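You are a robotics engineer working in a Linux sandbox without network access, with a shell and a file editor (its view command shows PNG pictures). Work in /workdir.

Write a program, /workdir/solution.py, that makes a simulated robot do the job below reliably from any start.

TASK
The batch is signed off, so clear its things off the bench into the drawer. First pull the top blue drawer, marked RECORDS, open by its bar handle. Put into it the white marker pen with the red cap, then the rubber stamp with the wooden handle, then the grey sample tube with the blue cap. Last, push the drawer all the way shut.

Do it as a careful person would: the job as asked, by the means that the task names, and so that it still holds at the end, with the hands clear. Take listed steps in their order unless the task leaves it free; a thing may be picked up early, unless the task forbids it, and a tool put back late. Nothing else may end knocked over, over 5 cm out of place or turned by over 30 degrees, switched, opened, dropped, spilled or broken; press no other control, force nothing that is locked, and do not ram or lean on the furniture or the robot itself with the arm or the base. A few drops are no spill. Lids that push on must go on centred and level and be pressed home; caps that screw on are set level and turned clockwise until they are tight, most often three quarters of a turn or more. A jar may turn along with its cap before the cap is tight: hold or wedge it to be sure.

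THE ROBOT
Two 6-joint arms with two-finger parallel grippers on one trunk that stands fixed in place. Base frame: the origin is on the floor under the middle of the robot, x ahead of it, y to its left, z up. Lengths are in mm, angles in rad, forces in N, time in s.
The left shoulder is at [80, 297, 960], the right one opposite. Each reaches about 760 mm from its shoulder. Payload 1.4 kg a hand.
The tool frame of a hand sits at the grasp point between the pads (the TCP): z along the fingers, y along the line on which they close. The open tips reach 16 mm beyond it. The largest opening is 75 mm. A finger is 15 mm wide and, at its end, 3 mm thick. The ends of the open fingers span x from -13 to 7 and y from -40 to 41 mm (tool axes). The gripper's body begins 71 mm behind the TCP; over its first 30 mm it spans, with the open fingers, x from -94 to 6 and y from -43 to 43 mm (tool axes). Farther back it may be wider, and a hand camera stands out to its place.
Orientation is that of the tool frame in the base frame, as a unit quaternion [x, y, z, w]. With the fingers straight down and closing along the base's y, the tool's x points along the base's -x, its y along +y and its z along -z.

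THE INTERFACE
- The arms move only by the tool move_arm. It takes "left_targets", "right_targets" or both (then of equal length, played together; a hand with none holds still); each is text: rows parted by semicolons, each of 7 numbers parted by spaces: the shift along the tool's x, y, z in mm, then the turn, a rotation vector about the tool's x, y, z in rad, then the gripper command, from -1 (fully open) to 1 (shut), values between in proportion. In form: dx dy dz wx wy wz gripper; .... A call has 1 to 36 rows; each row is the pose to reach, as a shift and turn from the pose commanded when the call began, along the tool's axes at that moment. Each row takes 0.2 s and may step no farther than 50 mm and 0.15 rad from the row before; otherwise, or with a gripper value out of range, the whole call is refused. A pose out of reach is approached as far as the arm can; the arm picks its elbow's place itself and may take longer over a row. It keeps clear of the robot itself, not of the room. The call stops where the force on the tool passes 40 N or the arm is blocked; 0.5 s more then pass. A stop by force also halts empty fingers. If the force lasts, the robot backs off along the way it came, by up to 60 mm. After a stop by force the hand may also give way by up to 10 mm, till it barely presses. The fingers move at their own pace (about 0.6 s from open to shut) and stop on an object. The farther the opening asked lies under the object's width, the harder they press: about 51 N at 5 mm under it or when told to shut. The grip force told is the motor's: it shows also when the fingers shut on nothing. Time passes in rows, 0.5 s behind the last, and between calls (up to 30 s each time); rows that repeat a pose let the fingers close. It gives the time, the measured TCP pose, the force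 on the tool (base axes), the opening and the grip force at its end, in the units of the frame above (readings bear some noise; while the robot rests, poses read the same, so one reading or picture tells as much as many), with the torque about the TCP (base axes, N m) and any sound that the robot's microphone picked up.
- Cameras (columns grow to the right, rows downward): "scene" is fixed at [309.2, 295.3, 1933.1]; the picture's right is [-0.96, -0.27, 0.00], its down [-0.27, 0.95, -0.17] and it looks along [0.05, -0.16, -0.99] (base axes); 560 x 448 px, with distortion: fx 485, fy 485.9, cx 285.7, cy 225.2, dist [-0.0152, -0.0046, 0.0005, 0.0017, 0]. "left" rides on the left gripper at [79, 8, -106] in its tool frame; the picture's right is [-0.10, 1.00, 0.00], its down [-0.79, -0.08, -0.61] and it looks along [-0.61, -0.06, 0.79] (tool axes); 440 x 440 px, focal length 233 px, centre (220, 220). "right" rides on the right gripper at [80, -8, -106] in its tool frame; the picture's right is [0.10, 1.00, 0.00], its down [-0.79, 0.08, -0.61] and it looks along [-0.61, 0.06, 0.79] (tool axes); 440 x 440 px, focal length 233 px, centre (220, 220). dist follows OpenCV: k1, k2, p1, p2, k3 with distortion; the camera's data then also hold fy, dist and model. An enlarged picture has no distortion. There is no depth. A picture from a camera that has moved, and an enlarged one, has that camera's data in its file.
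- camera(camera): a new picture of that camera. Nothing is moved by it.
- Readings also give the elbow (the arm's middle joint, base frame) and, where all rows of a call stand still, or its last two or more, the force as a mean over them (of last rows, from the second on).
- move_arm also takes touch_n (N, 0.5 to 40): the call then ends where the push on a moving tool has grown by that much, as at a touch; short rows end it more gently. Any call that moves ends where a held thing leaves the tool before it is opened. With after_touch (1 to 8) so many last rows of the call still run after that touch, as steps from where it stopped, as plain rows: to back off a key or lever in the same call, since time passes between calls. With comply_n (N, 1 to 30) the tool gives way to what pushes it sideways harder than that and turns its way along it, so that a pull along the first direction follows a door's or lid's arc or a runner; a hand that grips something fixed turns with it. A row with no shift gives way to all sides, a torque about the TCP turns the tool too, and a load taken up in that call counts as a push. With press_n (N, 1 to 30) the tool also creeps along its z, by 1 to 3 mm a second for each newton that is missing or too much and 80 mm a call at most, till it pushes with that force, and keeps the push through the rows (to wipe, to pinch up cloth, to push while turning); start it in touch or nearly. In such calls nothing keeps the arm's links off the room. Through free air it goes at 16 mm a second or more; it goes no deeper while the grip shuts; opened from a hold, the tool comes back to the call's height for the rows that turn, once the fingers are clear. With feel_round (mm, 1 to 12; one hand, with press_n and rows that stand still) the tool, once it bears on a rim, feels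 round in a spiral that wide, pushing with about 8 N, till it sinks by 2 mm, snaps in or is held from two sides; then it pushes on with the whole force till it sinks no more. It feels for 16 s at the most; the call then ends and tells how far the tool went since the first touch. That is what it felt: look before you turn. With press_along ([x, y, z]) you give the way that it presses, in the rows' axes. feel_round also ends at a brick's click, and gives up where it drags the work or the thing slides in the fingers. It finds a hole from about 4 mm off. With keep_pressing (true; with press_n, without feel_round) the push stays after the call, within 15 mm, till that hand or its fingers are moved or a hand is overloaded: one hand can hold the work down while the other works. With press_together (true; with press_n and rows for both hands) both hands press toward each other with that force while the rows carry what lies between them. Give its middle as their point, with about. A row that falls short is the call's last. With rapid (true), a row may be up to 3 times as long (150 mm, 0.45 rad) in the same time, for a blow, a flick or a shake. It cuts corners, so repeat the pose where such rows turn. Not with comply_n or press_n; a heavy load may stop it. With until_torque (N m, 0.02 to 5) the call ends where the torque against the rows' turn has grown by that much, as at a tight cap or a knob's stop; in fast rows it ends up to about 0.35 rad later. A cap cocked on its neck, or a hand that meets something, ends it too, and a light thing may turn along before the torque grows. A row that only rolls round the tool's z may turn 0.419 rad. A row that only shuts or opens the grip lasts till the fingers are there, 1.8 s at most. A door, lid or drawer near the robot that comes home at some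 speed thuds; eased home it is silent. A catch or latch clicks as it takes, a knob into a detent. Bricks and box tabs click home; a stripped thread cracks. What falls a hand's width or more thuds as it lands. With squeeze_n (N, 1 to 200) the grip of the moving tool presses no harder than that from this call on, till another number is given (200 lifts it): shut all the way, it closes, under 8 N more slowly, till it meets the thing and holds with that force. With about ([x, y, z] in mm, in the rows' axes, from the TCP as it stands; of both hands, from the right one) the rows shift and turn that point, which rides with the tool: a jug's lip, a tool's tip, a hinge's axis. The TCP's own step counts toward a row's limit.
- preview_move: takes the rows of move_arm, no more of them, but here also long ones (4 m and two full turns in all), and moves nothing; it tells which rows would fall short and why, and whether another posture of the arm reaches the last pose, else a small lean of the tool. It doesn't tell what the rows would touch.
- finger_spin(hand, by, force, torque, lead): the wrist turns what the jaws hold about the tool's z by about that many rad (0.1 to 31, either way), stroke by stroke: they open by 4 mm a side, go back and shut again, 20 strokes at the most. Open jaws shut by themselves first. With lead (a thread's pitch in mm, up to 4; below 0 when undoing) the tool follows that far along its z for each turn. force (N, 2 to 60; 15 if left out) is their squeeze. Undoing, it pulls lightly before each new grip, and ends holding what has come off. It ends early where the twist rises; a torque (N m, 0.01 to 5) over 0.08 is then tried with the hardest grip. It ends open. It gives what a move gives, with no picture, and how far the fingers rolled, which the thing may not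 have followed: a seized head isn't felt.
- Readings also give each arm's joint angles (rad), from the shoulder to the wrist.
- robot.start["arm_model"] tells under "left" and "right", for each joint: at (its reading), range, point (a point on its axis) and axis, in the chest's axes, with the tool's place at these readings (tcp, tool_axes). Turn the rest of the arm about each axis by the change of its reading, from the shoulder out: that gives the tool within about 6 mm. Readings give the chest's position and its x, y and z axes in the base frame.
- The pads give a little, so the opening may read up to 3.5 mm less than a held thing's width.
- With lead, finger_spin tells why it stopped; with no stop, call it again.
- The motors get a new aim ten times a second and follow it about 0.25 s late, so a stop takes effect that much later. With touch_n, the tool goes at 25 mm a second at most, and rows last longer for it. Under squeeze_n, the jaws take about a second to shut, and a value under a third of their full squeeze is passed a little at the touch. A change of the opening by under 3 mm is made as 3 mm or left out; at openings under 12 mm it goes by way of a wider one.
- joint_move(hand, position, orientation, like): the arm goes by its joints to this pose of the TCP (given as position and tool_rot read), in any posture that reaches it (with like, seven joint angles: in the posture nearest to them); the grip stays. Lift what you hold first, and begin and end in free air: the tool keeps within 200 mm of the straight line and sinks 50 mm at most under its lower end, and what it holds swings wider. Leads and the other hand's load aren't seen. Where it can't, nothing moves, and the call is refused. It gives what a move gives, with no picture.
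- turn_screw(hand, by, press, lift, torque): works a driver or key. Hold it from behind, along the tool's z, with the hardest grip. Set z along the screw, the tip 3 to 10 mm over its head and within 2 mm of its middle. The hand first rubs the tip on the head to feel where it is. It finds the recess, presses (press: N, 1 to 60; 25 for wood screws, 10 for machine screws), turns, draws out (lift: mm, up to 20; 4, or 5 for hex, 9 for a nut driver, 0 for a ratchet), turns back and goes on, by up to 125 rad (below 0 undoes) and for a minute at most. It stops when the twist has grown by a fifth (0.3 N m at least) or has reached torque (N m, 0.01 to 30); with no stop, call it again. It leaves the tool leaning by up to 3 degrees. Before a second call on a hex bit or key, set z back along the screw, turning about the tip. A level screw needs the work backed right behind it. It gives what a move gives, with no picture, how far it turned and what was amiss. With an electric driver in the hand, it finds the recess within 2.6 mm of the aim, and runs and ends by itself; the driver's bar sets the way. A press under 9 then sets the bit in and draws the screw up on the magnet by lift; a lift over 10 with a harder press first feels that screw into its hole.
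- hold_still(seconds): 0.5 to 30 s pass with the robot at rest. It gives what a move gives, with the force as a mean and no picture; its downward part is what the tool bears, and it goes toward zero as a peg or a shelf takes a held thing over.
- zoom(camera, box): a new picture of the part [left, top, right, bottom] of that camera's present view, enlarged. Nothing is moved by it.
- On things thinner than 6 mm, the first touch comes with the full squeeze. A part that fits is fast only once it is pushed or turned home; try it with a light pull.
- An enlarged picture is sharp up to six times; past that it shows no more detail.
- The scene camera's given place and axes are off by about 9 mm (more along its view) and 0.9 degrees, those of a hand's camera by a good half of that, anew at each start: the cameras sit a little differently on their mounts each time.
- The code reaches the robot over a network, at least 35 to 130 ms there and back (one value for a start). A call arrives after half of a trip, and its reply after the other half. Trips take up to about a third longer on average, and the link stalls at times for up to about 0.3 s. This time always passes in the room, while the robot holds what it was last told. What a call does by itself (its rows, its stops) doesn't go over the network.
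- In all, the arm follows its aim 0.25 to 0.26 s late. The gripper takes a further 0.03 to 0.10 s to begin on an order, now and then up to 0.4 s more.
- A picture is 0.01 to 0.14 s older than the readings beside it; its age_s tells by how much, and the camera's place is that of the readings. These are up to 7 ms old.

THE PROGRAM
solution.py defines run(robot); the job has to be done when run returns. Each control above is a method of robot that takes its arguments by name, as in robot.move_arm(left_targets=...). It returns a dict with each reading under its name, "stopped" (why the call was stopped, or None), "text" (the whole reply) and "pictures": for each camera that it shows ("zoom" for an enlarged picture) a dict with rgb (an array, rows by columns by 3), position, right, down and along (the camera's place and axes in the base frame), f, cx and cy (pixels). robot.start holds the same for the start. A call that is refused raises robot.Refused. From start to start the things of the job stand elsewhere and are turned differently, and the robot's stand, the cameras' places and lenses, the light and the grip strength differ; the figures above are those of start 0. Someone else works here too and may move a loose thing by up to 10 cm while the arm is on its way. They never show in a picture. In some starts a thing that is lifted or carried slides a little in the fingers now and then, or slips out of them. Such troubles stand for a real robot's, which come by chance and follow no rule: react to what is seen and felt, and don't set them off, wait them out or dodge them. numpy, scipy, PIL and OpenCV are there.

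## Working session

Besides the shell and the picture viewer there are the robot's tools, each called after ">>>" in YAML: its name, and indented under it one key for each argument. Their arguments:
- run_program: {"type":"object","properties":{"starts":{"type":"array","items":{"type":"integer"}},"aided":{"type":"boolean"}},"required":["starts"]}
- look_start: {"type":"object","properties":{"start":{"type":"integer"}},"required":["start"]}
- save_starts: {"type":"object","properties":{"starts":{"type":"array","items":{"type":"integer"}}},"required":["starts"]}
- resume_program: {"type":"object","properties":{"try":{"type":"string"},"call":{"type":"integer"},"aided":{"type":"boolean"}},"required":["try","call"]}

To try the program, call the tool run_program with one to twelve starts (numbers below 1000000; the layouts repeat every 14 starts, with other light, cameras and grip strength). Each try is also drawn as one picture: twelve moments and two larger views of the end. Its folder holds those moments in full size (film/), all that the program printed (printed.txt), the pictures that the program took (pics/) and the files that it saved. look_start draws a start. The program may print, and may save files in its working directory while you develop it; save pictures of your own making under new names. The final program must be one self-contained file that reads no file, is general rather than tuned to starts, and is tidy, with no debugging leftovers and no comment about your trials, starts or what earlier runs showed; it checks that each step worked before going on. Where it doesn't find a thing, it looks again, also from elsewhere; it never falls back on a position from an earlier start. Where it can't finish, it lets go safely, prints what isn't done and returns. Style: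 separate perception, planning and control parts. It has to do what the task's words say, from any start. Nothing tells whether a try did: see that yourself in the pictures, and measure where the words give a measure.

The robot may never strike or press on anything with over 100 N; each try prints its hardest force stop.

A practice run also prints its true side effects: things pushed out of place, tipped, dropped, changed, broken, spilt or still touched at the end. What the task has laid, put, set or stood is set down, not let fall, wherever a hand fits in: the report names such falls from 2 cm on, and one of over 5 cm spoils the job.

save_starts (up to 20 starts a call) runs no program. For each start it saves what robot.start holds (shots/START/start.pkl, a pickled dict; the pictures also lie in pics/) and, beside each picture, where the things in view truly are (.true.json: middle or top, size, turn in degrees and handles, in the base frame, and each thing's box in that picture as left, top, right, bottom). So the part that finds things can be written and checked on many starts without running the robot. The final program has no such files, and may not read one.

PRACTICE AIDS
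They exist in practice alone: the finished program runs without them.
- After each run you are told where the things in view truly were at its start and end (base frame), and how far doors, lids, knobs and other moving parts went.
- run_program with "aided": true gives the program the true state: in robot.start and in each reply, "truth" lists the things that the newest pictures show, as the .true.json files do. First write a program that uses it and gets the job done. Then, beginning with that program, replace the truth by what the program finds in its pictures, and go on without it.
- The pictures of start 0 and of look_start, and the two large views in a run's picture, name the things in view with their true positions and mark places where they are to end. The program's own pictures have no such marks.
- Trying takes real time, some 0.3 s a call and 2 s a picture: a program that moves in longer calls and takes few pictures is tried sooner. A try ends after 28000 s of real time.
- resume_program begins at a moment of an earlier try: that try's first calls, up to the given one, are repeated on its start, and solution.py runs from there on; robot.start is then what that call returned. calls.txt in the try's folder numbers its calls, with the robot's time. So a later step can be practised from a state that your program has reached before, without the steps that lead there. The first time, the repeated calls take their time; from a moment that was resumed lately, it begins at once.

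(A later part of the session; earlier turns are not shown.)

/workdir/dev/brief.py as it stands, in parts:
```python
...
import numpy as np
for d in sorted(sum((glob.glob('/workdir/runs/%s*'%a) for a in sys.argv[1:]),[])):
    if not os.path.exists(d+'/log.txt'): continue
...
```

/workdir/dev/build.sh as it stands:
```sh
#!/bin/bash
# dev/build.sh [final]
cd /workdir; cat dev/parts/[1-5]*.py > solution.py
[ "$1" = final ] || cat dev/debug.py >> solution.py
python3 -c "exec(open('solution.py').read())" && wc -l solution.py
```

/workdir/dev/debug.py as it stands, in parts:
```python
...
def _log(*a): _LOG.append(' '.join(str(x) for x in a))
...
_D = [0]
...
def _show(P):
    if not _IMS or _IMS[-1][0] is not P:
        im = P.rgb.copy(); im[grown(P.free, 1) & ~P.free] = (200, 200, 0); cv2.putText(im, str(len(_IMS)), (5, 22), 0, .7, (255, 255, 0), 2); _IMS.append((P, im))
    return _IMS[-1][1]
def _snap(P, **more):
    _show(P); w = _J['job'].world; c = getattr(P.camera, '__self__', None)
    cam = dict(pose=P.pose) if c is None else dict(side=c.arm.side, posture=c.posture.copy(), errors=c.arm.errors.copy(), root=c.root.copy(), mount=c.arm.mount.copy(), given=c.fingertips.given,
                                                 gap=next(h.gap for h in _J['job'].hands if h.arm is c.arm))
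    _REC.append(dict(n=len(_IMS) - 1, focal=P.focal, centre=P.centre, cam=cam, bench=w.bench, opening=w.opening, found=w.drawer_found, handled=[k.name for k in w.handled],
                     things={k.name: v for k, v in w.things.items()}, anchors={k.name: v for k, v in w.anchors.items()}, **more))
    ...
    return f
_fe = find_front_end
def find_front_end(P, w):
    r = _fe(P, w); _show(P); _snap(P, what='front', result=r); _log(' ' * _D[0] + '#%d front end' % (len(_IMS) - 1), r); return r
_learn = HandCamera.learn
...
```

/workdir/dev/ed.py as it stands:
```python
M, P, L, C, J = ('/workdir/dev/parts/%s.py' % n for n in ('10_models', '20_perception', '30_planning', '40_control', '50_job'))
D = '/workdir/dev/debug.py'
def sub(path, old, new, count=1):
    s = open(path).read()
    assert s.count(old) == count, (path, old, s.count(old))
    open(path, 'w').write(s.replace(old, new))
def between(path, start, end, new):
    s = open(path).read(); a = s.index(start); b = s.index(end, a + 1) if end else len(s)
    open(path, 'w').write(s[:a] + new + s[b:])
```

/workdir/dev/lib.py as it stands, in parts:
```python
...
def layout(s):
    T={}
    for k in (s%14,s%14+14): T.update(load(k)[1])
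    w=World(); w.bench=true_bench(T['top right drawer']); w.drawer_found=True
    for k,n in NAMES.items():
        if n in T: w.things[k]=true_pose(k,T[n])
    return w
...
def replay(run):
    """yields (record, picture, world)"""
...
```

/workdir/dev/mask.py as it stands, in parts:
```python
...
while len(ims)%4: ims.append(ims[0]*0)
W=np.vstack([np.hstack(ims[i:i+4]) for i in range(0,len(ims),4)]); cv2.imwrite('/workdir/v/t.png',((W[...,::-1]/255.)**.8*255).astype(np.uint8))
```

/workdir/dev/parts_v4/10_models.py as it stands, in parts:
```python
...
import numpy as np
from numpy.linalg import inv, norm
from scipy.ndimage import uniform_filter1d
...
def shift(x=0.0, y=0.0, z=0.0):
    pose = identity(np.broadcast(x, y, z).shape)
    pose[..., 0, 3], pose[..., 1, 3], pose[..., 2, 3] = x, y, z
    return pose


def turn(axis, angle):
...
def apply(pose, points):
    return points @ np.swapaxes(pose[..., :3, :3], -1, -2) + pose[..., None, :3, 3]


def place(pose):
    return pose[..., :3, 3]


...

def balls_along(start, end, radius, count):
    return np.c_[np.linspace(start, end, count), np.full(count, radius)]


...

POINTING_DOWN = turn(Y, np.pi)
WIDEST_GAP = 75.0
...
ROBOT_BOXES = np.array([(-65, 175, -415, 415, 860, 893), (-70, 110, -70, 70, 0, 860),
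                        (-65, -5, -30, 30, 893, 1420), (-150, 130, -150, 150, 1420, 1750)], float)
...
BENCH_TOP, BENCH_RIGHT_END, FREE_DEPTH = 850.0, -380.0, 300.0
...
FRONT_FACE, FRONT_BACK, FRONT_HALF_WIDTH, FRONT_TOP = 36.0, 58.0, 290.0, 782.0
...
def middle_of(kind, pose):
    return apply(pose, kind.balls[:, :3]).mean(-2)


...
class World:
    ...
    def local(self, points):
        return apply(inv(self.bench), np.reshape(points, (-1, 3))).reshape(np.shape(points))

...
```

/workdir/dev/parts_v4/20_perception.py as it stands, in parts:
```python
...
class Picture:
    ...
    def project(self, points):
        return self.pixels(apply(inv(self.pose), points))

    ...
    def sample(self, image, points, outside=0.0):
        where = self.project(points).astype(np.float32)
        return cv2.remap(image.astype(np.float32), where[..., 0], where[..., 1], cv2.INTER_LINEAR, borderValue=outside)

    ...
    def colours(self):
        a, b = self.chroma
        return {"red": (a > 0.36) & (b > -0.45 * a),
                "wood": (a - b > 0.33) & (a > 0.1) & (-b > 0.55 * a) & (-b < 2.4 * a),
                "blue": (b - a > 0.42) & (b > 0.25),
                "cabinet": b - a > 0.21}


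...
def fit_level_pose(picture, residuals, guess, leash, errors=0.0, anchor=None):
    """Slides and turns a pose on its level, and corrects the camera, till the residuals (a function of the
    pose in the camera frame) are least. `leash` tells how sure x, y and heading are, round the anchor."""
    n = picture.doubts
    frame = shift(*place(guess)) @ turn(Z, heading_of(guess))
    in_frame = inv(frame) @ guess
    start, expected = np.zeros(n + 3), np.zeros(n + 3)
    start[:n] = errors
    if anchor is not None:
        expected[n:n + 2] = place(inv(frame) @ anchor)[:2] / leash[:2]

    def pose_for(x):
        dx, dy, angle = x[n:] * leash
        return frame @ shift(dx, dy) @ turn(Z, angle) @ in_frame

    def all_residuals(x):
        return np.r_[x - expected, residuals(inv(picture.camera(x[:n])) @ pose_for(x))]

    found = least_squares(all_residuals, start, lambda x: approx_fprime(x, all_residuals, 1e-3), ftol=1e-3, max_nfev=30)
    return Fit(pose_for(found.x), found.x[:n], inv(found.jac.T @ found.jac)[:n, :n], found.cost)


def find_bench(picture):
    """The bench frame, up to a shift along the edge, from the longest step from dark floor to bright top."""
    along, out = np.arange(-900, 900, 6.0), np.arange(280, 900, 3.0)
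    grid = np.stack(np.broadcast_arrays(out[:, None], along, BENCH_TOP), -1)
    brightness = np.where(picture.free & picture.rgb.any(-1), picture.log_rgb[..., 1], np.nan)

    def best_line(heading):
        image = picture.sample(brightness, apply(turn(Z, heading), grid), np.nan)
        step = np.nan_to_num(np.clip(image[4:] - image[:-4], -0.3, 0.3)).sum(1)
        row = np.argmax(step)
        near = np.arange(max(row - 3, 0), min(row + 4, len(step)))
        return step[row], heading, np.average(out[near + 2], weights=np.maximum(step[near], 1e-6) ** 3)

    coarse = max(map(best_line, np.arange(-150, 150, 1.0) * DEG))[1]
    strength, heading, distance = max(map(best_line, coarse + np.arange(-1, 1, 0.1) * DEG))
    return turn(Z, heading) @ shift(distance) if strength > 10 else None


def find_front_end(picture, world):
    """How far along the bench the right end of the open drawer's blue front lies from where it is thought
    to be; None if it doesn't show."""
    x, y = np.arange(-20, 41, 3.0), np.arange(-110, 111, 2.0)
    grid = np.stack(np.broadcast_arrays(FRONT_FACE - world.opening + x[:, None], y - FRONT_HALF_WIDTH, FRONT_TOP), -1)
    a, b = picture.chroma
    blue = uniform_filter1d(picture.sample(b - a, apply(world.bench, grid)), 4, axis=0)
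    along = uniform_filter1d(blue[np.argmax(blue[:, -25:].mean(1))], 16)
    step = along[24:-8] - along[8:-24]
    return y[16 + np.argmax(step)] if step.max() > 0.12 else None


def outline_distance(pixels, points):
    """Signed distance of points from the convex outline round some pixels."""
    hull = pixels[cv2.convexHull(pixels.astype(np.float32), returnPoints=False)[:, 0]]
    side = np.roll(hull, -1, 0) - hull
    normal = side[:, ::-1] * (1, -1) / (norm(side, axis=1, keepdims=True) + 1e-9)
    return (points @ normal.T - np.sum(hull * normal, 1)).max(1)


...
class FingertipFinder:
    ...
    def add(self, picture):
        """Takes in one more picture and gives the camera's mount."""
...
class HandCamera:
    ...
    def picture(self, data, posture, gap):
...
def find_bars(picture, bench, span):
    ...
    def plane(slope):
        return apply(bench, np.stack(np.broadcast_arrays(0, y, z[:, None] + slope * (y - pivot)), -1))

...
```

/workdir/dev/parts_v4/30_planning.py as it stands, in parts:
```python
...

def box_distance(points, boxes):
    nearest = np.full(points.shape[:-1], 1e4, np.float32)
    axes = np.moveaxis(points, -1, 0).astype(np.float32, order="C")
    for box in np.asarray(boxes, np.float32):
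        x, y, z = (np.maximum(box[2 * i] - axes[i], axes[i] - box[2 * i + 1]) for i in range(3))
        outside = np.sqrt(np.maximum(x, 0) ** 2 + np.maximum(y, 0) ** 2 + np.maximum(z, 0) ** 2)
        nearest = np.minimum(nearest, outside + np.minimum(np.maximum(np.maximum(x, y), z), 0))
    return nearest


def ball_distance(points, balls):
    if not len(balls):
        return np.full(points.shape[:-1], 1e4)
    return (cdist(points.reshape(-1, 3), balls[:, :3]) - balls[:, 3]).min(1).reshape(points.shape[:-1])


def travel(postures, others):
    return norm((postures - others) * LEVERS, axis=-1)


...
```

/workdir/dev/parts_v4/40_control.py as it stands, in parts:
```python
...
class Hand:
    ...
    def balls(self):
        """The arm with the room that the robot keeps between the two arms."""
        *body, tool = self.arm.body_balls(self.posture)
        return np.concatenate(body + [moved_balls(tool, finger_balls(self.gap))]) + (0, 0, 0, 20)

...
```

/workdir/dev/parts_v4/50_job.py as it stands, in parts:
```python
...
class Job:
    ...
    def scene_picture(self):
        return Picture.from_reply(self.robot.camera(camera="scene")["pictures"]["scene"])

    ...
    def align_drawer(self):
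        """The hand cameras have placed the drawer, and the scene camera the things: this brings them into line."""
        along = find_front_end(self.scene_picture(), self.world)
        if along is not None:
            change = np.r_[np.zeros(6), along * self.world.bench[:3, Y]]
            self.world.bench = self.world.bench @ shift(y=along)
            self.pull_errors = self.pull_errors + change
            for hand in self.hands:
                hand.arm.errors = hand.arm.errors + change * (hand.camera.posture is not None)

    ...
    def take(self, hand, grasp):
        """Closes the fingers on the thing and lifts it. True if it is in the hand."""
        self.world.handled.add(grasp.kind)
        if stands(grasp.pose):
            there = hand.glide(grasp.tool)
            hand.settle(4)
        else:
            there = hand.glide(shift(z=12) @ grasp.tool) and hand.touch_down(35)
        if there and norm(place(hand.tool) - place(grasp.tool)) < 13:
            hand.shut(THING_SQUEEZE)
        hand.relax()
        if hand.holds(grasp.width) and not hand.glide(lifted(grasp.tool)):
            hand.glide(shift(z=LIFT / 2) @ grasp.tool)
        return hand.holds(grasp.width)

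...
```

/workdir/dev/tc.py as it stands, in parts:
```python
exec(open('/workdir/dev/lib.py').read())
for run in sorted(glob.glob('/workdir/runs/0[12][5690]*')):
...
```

```bash
cd /workdir; python3 - <<'EOF'
exec(open('dev/ed.py').read())
sub(P,'"cabinet": b - a > 0.21}','"cabinet": cv2.GaussianBlur(b - a, (0, 0), 0.8) > 0.15}')
EOF
cat > dev/tf.py <<'EOF'
exec(open('/workdir/dev/lib.py').read())
ims=[]
for run in sorted(sum((glob.glob('/workdir/runs/%s*'%a) for a in sys.argv[1:]),[])):
    s=int(run.split('start')[1]); L=layout(s)
    for r,P,w in replay(run):
        if r['what']=='front':
            res=find_front_end(P,w)
            # truth: where the things are seen vs. layout truth gives scene offset
            ds=np.mean([middle_of(k,w.things[k])-middle_of(k,L.things[k]) for k in w.things if k in L.things],0)
            d=w.local(place(L.bench)+ds)
            print(run[14:],res,'expected',d.round(0))
            im=P.rgb.copy()
            c=P.project(apply(w.bench,np.array([[FRONT_FACE-w.opening,-FRONT_HALF_WIDTH,FRONT_TOP]])))[0]
            cv2.circle(im,tuple(c.astype(int).tolist()),2,(255,0,0),-1)
            x,y=np.clip(c-70,0,np.array(P.rgb.shape[1::-1])-140).astype(int)
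            im=cv2.resize(im[y:y+140,x:x+140],(280,280)); cv2.putText(im,run[-2:]+' '+str(res),(5,22),0,.7,(255,255,0),2); ims.append(im)
while len(ims)%4: ims.append(ims[0]*0)
W=np.vstack([np.hstack(ims[i:i+4]) for i in range(0,len(ims),4)]); cv2.imwrite('/workdir/v/t.png',((W[...,::-1]/255.)**.8*255).astype(np.uint8))
EOF
python3 dev/tf.py 020
```

```text
020_start42 14.0 expected [ 1. 16.  0.]
020_start43 -30.0 expected [ -1. -42.   0.]
020_start44 None expected [-3.  8.  0.]
020_start45 2.0 expected [ 3. -3.  0.]
020_start46 10.0 expected [3. 4. 0.]
020_start47 4.0 expected [7. 5. 0.]
020_start48 -28.0 expected [ -0. -33.   0.]
020_start49 -12.0 expected [  3. -10.   0.]
020_start50 -50.0 expected [ -4. -40.   0.]
020_start52 -32.0 expected [-10. -25.   0.]
020_start54 -20.0 expected [ -1. -27.   0.]
020_start55 2.0 expected [5. 6. 0.]
```

View /workdir/v/t.png

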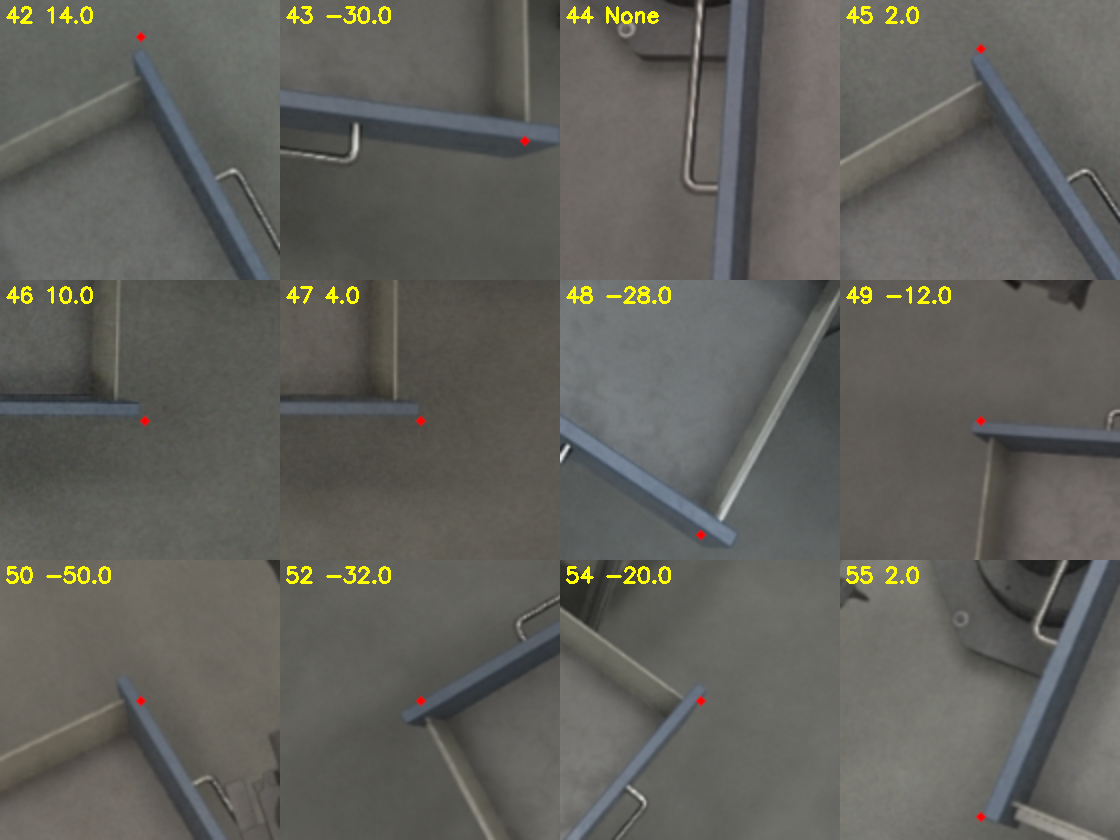

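```bash
cd /workdir; cat > dev/tf2.py <<'EOF'
exec(open('/workdir/dev/lib.py').read())
ims=[]
for run in sorted(sum((glob.glob('/workdir/runs/%s*'%a) for a in sys.argv[1:]),[])):
    for r,P,w in replay(run):
        if r['what']=='front':
            im=P.rgb.copy()
            for y in (-1,1):
                c=P.project(apply(w.bench,np.array([[FRONT_FACE-w.opening,y*FRONT_HALF_WIDTH,FRONT_TOP]])))[0]
                cv2.circle(im,tuple(c.astype(int).tolist()),3,(255,0,0) if y<0 else (0,255,0),-1)
            im=cv2.resize(im,(420,336)); cv2.putText(im,run[-2:],(5,22),0,.7,(255,255,0),2); ims.append(im)
while len(ims)%4: ims.append(ims[0]*0)
W=np.vstack([np.hstack(ims[i:i+4]) for i in range(0,len(ims),4)]); cv2.imwrite('/workdir/v/t.png',((W[...,::-1]/255.)**.8*255).astype(np.uint8))
EOF
python3 dev/tf2.py 020 019
```

```text
(no output)
```

View /workdir/v/t.png

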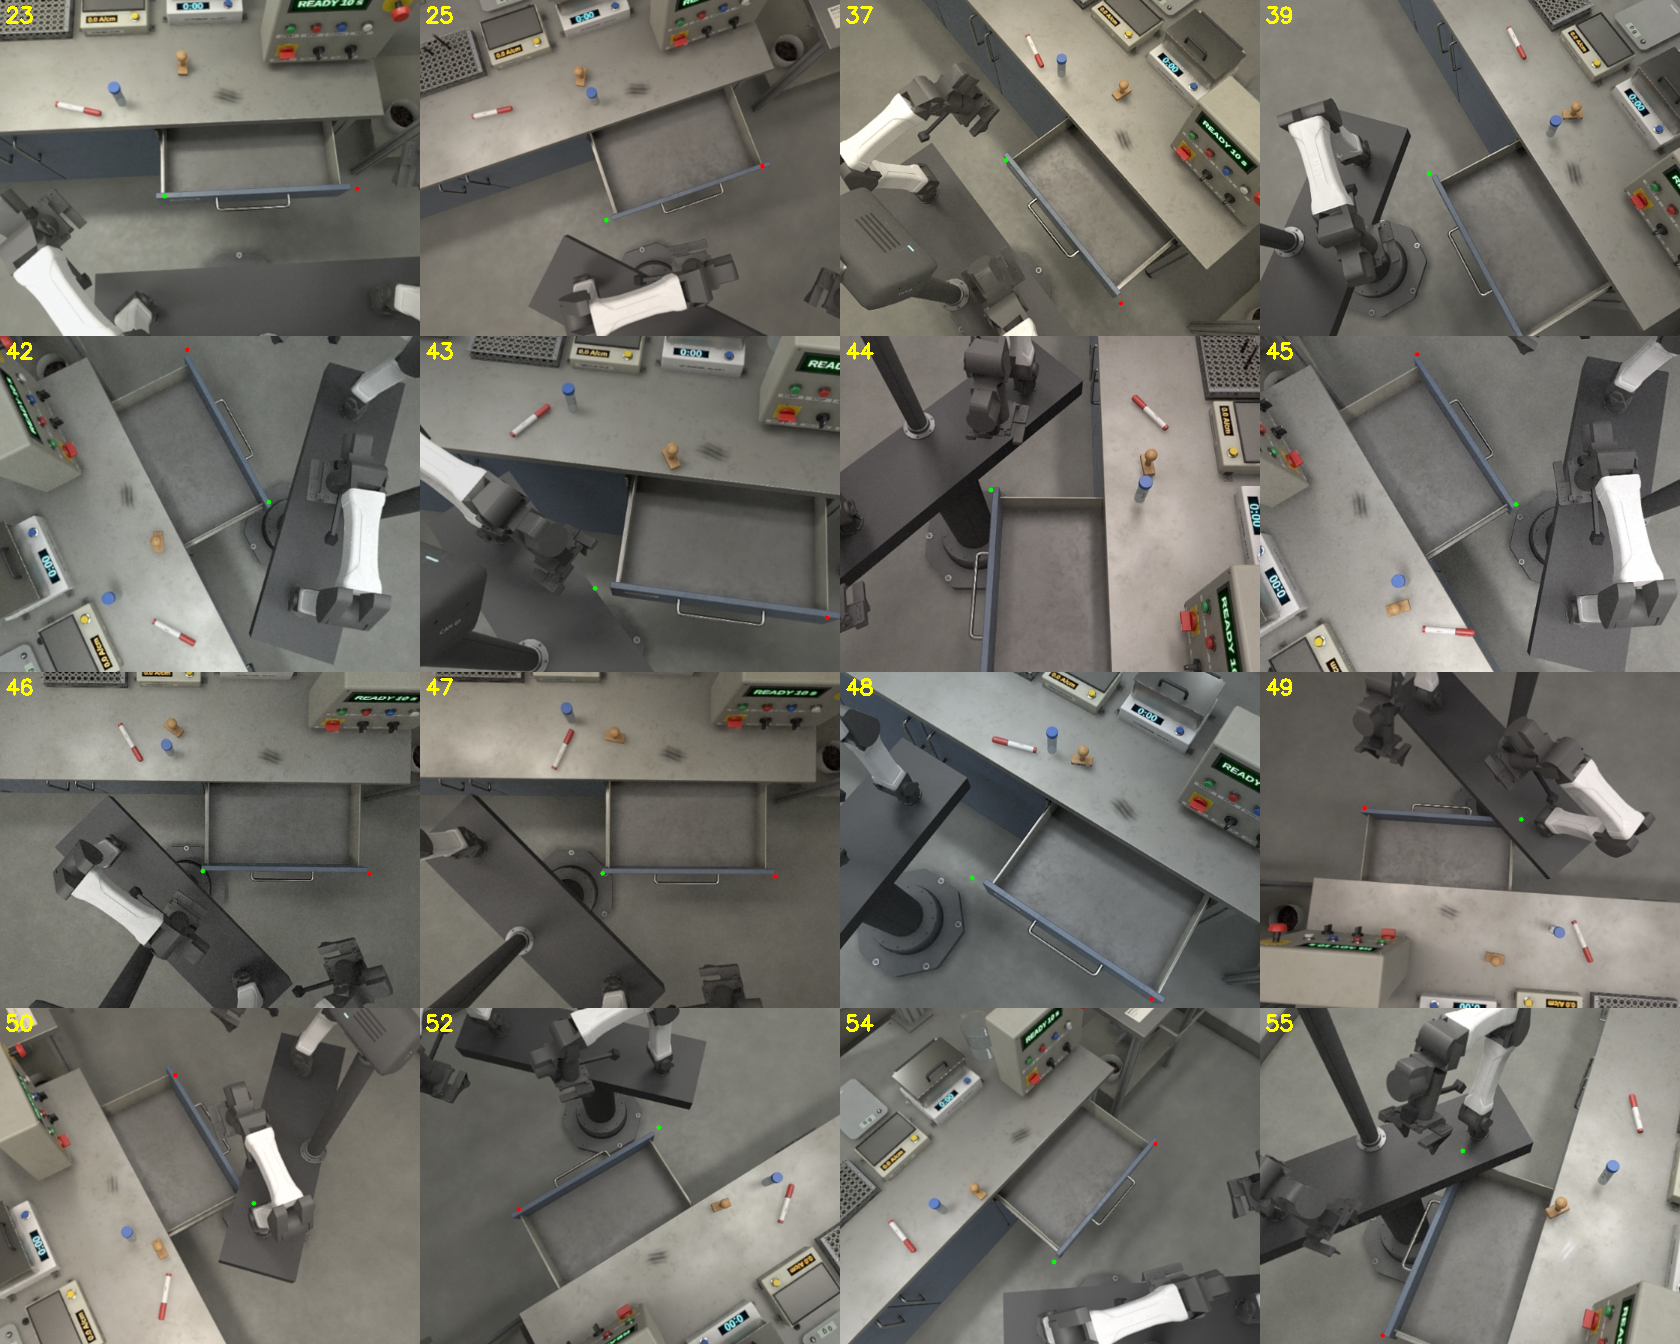

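```bash
cd /workdir; cat dev/ed.py; python3 - <<'EOF'
exec(open('dev/ed.py').read())
s=open(L).read()
i=s.index('def box_distance'); j=s.index('def travel(')
geo=s[i:j]; open(L,'w').write(s[:i]+s[j:])
sub(M,'POINTING_DOWN = turn(Y, np.pi)',geo+'POINTING_DOWN = turn(Y, np.pi)')
sub(M,'from numpy.linalg import inv, norm','from numpy.lib.stride_tricks import sliding_window_view\nfrom numpy.linalg import inv, norm')
between(P,'def find_front_end','def outline_distance','''def find_drawer_offsets(picture, world, arm_balls):
    """How far along the bench the open drawer lies from where it is thought to be,
    by each end of its blue front that shows clear of the robot."""
    x, y = FRONT_FACE - world.opening + np.arange(-20, 41, 3.0), np.arange(-110, 111, 2.0)
    a, b = picture.chroma
    blueness, offsets = np.where(picture.free, b - a, np.nan), []
    for way in (-1, 1):
        grid = apply(world.bench, grid_points(x[:, None], way * (FRONT_HALF_WIDTH + y), FRONT_TOP))
        blue = sliding_window_view(picture.sample(blueness, grid, np.nan), (4, 10)).mean((2, 3))
        row = np.argmax(np.nan_to_num(blue[:, :25]).mean(1))
        step = np.nan_to_num(blue[row, :-10] - blue[row, 10:])
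        end = np.argmax(step) + 10
        sight_line = np.linspace(grid[row + 2, end], place(picture.pose), 80)
        clear = min(box_distance(sight_line, ROBOT_BOXES).min() - 20, ball_distance(sight_line, arm_balls).min())
        if step.max() > 0.12 and clear > 0:
            offsets.append(way * y[end])
    return offsets


''')
sub(M,'def balls_along(','''def grid_points(x, y, z):
    return np.stack(np.broadcast_arrays(x, y, z), -1)


def balls_along(''')
sub(P,'grid = np.stack(np.broadcast_arrays(out[:, None], along, BENCH_TOP), -1)','grid = grid_points(out[:, None], along, BENCH_TOP)')
sub(P,'np.stack(np.broadcast_arrays(0, y, z[:, None] + slope * (y - pivot)), -1)','grid_points(0, y, z[:, None] + slope * (y - pivot))')
sub(J,'''        along = find_front_end(self.scene_picture(), self.world)
        if along is not None:
''','''        arm_balls = np.concatenate([hand.balls() for hand in self.hands])
        offsets = find_drawer_offsets(self.scene_picture(), self.world, arm_balls)
        if offsets:
            along = np.mean(offsets)
''')
sub(D,'''_fe = find_front_end
def find_front_end(P, w):
    r = _fe(P, w); _show(P); _snap(P, what='front', result=r); _log(' ' * _D[0] + '#%d front end' % (len(_IMS) - 1), r); return r''','''_fe = find_drawer_offsets
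def find_drawer_offsets(P, w, b):
    r = _fe(P, w, b); _show(P); _snap(P, what='front', result=r); _log(' ' * _D[0] + '#%d front end' % (len(_IMS) - 1), '/'.join('%.0f' % v for v in r) or None); return r''')
EOF
sed -i 's/res=find_front_end(P,w)/res=[float(v) for v in find_drawer_offsets(P,w,NO_BALLS)]; print(r["result"],end=" ")/' dev/tf.py; python3 dev/tf.py 019 020
```

```text
M, P, L, C, J = ('/workdir/dev/parts/%s.py' % n for n in ('10_models', '20_perception', '30_planning', '40_control', '50_job'))
D = '/workdir/dev/debug.py'
def sub(path, old, new, count=1):
    s = open(path).read()
    assert s.count(old) == count, (path, old, s.count(old))
    open(path, 'w').write(s.replace(old, new))
def between(path, start, end, new):
    s = open(path).read(); a = s.index(start); b = s.index(end, a + 1) if end else len(s)
    open(path, 'w').write(s[:a] + new + s[b:])
22.0 019_start23 [20.0, 30.0] expected [ 1. 29.  0.]
-30.0 019_start25 [-32.0, -16.0] expected [  6. -19.   0.]
24.0 019_start37 [22.0, 24.0] expected [ 2. 24.  0.]
22.0 019_start39 [-10.0] expected [-5. -5.  0.]
14.0 020_start42 [12.0] expected [ 1. 16.  0.]
-30.0 020_start43 [] expected [ -1. -42.   0.]
None 020_start44 [10.0] expected [-3.  8.  0.]
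2.0 020_start45 [-0.0, 6.0] expected [ 3. -3.  0.]
10.0 020_start46 [8.0, 10.0] expected [3. 4. 0.]
4.0 020_start47 [2.0, 6.0] expected [7. 5. 0.]
-28.0 020_start48 [-32.0] expected [ -0. -33.   0.]
-12.0 020_start49 [-12.0] expected [  3. -10.   0.]
-50.0 020_start50 [-52.0] expected [ -4. -40.   0.]
-32.0 020_start52 [-32.0, -30.0] expected [-10. -25.   0.]
-20.0 020_start54 [-22.0, -22.0] expected [ -1. -27.   0.]
2.0 020_start55 [10.0] expected [5. 6. 0.]
```

```bash
cd /workdir; python3 - <<'EOF'
exec(open('dev/ed.py').read())
sub(P,'(4, 10)).mean((2, 3))','(4, 6)).mean((2, 3))')
sub(P,'blue[row, :-10] - blue[row, 10:]','blue[row, :-6] - blue[row, 6:]')
sub(P,'np.argmax(step) + 10','np.argmax(step) + 6')
sub(P,'ROBOT_BOXES).min() - 20,','ROBOT_BOXES).min() - 15,')
sub(P,'step.max() > 0.12 and','step.max() > 0.1 and')
sub(P,'            offsets.append(way * y[end])','            offsets.append(way * y[end])\n        print(way,y[end],round(float(step.max()),2),round(float(clear)))')
EOF
python3 dev/tf.py 019 020 | tr '\n' ' ' | sed 's/\] -1 /]\n-1 /g'; python3 - <<'EOF'
exec(open('/workdir/dev/ed.py').read())
sub(P,'\n        print(way,y[end],round(float(step.max()),2),round(float(clear)))','')
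EOF
```

```text
-1 -20.0 0.24 29 1 30.0 0.14 29 22.0 019_start23 [20.0, 30.0] expected [ 1. 29.  0.]
-1 32.0 0.19 258 1 -16.0 0.18 79 -30.0 019_start25 [-32.0, -16.0] expected [  6. -19.   0.]
-1 -22.0 0.18 111 1 24.0 0.16 54 24.0 019_start37 [22.0, 24.0] expected [ 2. 24.  0.]
-1 -42.0 0.01 395 1 -10.0 0.17 101 22.0 019_start39 [-10.0] expected [-5. -5.  0.]
-1 -12.0 0.23 210 1 20.0 0.17 3 14.0 020_start42 [12.0, 20.0] expected [ 1. 16.  0.]
-1 -50.0 0.01 54 1 -34.0 0.2 -11 -30.0 020_start43 [] expected [ -1. -42.   0.]
-1 -98.0 0.0 342 1 10.0 0.2 36 None 020_start44 [10.0] expected [-3.  8.  0.]
-1 0.0 0.25 236 1 6.0 0.2 74 2.0 020_start45 [-0.0, 6.0] expected [ 3. -3.  0.]
-1 -8.0 0.25 226 1 10.0 0.18 28 10.0 020_start46 [8.0, 10.0] expected [3. 4. 0.]
-1 -2.0 0.22 298 1 6.0 0.16 87 4.0 020_start47 [2.0, 6.0] expected [7. 5. 0.]
-1 22.0 0.08 589 1 -30.0 0.17 187 -28.0 020_start48 [-30.0] expected [ -0. -33.   0.]
-1 12.0 0.18 265 1 -86.0 0.1 -26 -12.0 020_start49 [-12.0] expected [  3. -10.   0.]
-1 52.0 0.22 217 1 -76.0 0.13 0 -50.0 020_start50 [-52.0] expected [ -4. -40.   0.]
-1 34.0 0.21 504 1 -30.0 0.18 110 -32.0 020_start52 [-34.0, -30.0] expected [-10. -25.   0.]
-1 22.0 0.2 95 1 -22.0 0.16 58 -20.0 020_start54 [-22.0, -22.0] expected [ -1. -27.   0.]
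-1 -2.0 0.23 297 1 52.0 0.04 -28 2.0 020_start55 [2.0] expected [5. 6. 0.] 
```

```bash
cd /workdir; python3 - <<'EOF'
exec(open('dev/ed.py').read())
sub(P,'place(picture.pose), 80)','place(picture.pose), 80)[:40]')
sub(P,'ROBOT_BOXES).min() - 15,','ROBOT_BOXES).min() - 22,')
EOF
python3 dev/tf.py 019 020 | cut -c1-80; python3 dev/tb.py t14s | cut -c1-200
```

```text
22.0 019_start23 [20.0, 30.0] expected [ 1. 29.  0.]
-30.0 019_start25 [-32.0, -16.0] expected [  6. -19.   0.]
24.0 019_start37 [22.0, 24.0] expected [ 2. 24.  0.]
22.0 019_start39 [-10.0] expected [-5. -5.  0.]
14.0 020_start42 [12.0] expected [ 1. 16.  0.]
-30.0 020_start43 [] expected [ -1. -42.   0.]
None 020_start44 [10.0] expected [-3.  8.  0.]
2.0 020_start45 [-0.0, 6.0] expected [ 3. -3.  0.]
10.0 020_start46 [8.0, 10.0] expected [3. 4. 0.]
4.0 020_start47 [2.0, 6.0] expected [7. 5. 0.]
-28.0 020_start48 [-30.0] expected [ -0. -33.   0.]
-12.0 020_start49 [-12.0] expected [  3. -10.   0.]
-50.0 020_start50 [-52.0] expected [ -4. -40.   0.]
-32.0 020_start52 [-34.0, -30.0] expected [-10. -25.   0.]
-20.0 020_start54 [-22.0, -22.0] expected [ -1. -27.   0.]
2.0 020_start55 [2.0] expected [5. 6. 0.]
122
t14s 1 ['020_48:9'] [ 2.53  5.46 21.39] [0.76 2.36 4.07]
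```

```bash
cd /workdir; cat > /tmp/a.py <<'EOF'
exec(open('/workdir/dev/lib.py').read())
for r,P,w in replay('/workdir/runs/020_start43'):
    if r['what']=='front':
        p=apply(w.bench,np.array([[FRONT_FACE-w.opening,FRONT_HALF_WIDTH-34,FRONT_TOP]]))[0]
        line=np.linspace(p,place(P.pose),80)
        print(p,place(P.pose),[box_distance(line[:40],ROBOT_BOXES[i:i+1]).min() for i in range(4)])
        im=P.rgb.copy()
        for u in P.project(np.r_[np.linspace((175,-415,893),(175,415,893),60),np.linspace((-65,415,893),(175,415,893),20)]): cv2.circle(im,tuple(u.astype(int).tolist()),1,(255,0,0),-1)
        cv2.imwrite('/workdir/v/t.png',cv2.resize(((im[...,::-1]/255.)**.6*255).astype(np.uint8),None,fx=1.5,fy=1.5))
EOF
python3 /tmp/a.py
```

```text
[187.08   9.16 782.  ] [ 123.2 -178.7 1907.3] [np.float32(6.340288), np.float32(72.611885), np.float32(169.24881), np.float32(86.337326)]
```

View /workdir/v/t.png

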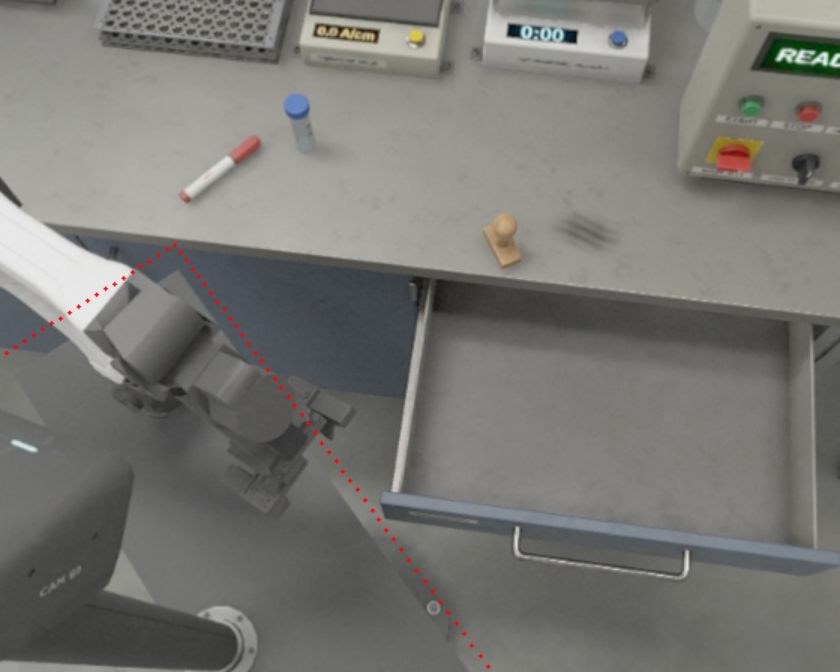

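```bash
cd /workdir; python3 - <<'EOF'
exec(open('dev/ed.py').read())
between(P,'def find_drawer_offsets','def outline_distance','''def find_drawer_offset(picture, world):
    """How far along the bench the open drawer lies from where it is thought to be, by the right end of
    its blue front, or else the left one; 0 if neither shows."""
    x, y = FRONT_FACE - world.opening + np.arange(-20, 41, 3.0), np.arange(-90, 91, 2.0)
    a, b = picture.chroma
    for way in (-1, 1):
        grid = apply(world.bench, grid_points(x[:, None], way * (FRONT_HALF_WIDTH + y), FRONT_TOP))
        blue = picture.sample(np.where(picture.free, b - a, np.nan), grid, np.nan)
        blue = sliding_window_view(blue, (4, 6)).mean((2, 3))
        row = np.argmax(np.nan_to_num(blue[:, :20]).mean(1))
        step = np.nan_to_num(blue[row, :-6] - blue[row, 6:])
        end = np.argmax(step) + 6
        sight_line = np.linspace(grid[row + 2, end], place(picture.pose), 80)
        if step.max() > 0.1 and box_distance(sight_line, ROBOT_BOXES[:3]).min() > 0:
            return way * y[end]
    return 0.0


''')
between(J,'        arm_balls = np.concatenate([hand.balls()','    def shut_drawer','''        along = find_drawer_offset(self.scene_picture(), self.world)
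        change = np.r_[np.zeros(6), along * self.world.bench[:3, Y]]
        self.world.bench = self.world.bench @ shift(y=along)
        self.pull_errors = self.pull_errors + change
        for hand in self.hands:
            hand.arm.errors = hand.arm.errors + change * (hand.camera.posture is not None)

''')
between(D,'_fe = find_drawer_offsets','_learn = ','''_fe = find_drawer_offset
def find_drawer_offset(P, w):
    r = _fe(P, w); _show(P); _snap(P, what='front', result=r); _log(' ' * _D[0] + '#%d front end' % (len(_IMS) - 1), '%.0f' % r); return r
''')
EOF
sed -i 's/res=\[float(v) for v in find_drawer_offsets(P,w,NO_BALLS)\]/res=find_drawer_offset(P,w)/' dev/tf.py; python3 dev/tf.py 016 019 020 | cut -c1-80
```

```text
28.0 016_start23 26.0 expected [ 1. 35.  0.]
-34.0 016_start25 -36.0 expected [  6. -23.   0.]
-2.0 016_start27 -4.0 expected [-5. -7.  0.]
32.0 016_start37 30.0 expected [ 2. 33.  0.]
-12.0 016_start38 -16.0 expected [ -5. -11.   0.]
16.0 016_start39 -10.0 expected [-5. -4.  0.]
22.0 019_start23 20.0 expected [ 1. 29.  0.]
-30.0 019_start25 -32.0 expected [  6. -19.   0.]
24.0 019_start37 22.0 expected [ 2. 24.  0.]
22.0 019_start39 -10.0 expected [-5. -5.  0.]
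14.0 020_start42 12.0 expected [ 1. 16.  0.]
-30.0 020_start43 -36.0 expected [ -1. -42.   0.]
None 020_start44 10.0 expected [-3.  8.  0.]
2.0 020_start45 -0.0 expected [ 3. -3.  0.]
10.0 020_start46 8.0 expected [3. 4. 0.]
4.0 020_start47 2.0 expected [7. 5. 0.]
-28.0 020_start48 -32.0 expected [ -0. -33.   0.]
-12.0 020_start49 -12.0 expected [  3. -10.   0.]
-50.0 020_start50 -52.0 expected [ -4. -40.   0.]
-32.0 020_start52 -34.0 expected [-10. -25.   0.]
-20.0 020_start54 -22.0 expected [ -1. -27.   0.]
2.0 020_start55 2.0 expected [5. 6. 0.]
```

```bash
cd /workdir; python3 - <<'EOF'
exec(open('dev/ed.py').read())
sub(J,'''        """Closes the fingers on the thing and lifts it. True if it is in the hand."""
        self.world.handled.add(grasp.kind)
''','''        """Closes the fingers on the thing and lifts it. True if it is in the hand.
        Fingers that stop short may stand on the thing; at a second go they are given more benefit of the doubt."""
        off_allowed = 20 if grasp.kind in self.world.handled else 13
        self.world.handled.add(grasp.kind)
''')
sub(J,'place(grasp.tool)) < 13:','place(grasp.tool)) < off_allowed:')
EOF
dev/build.sh
```

```text
1939 solution.py
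```

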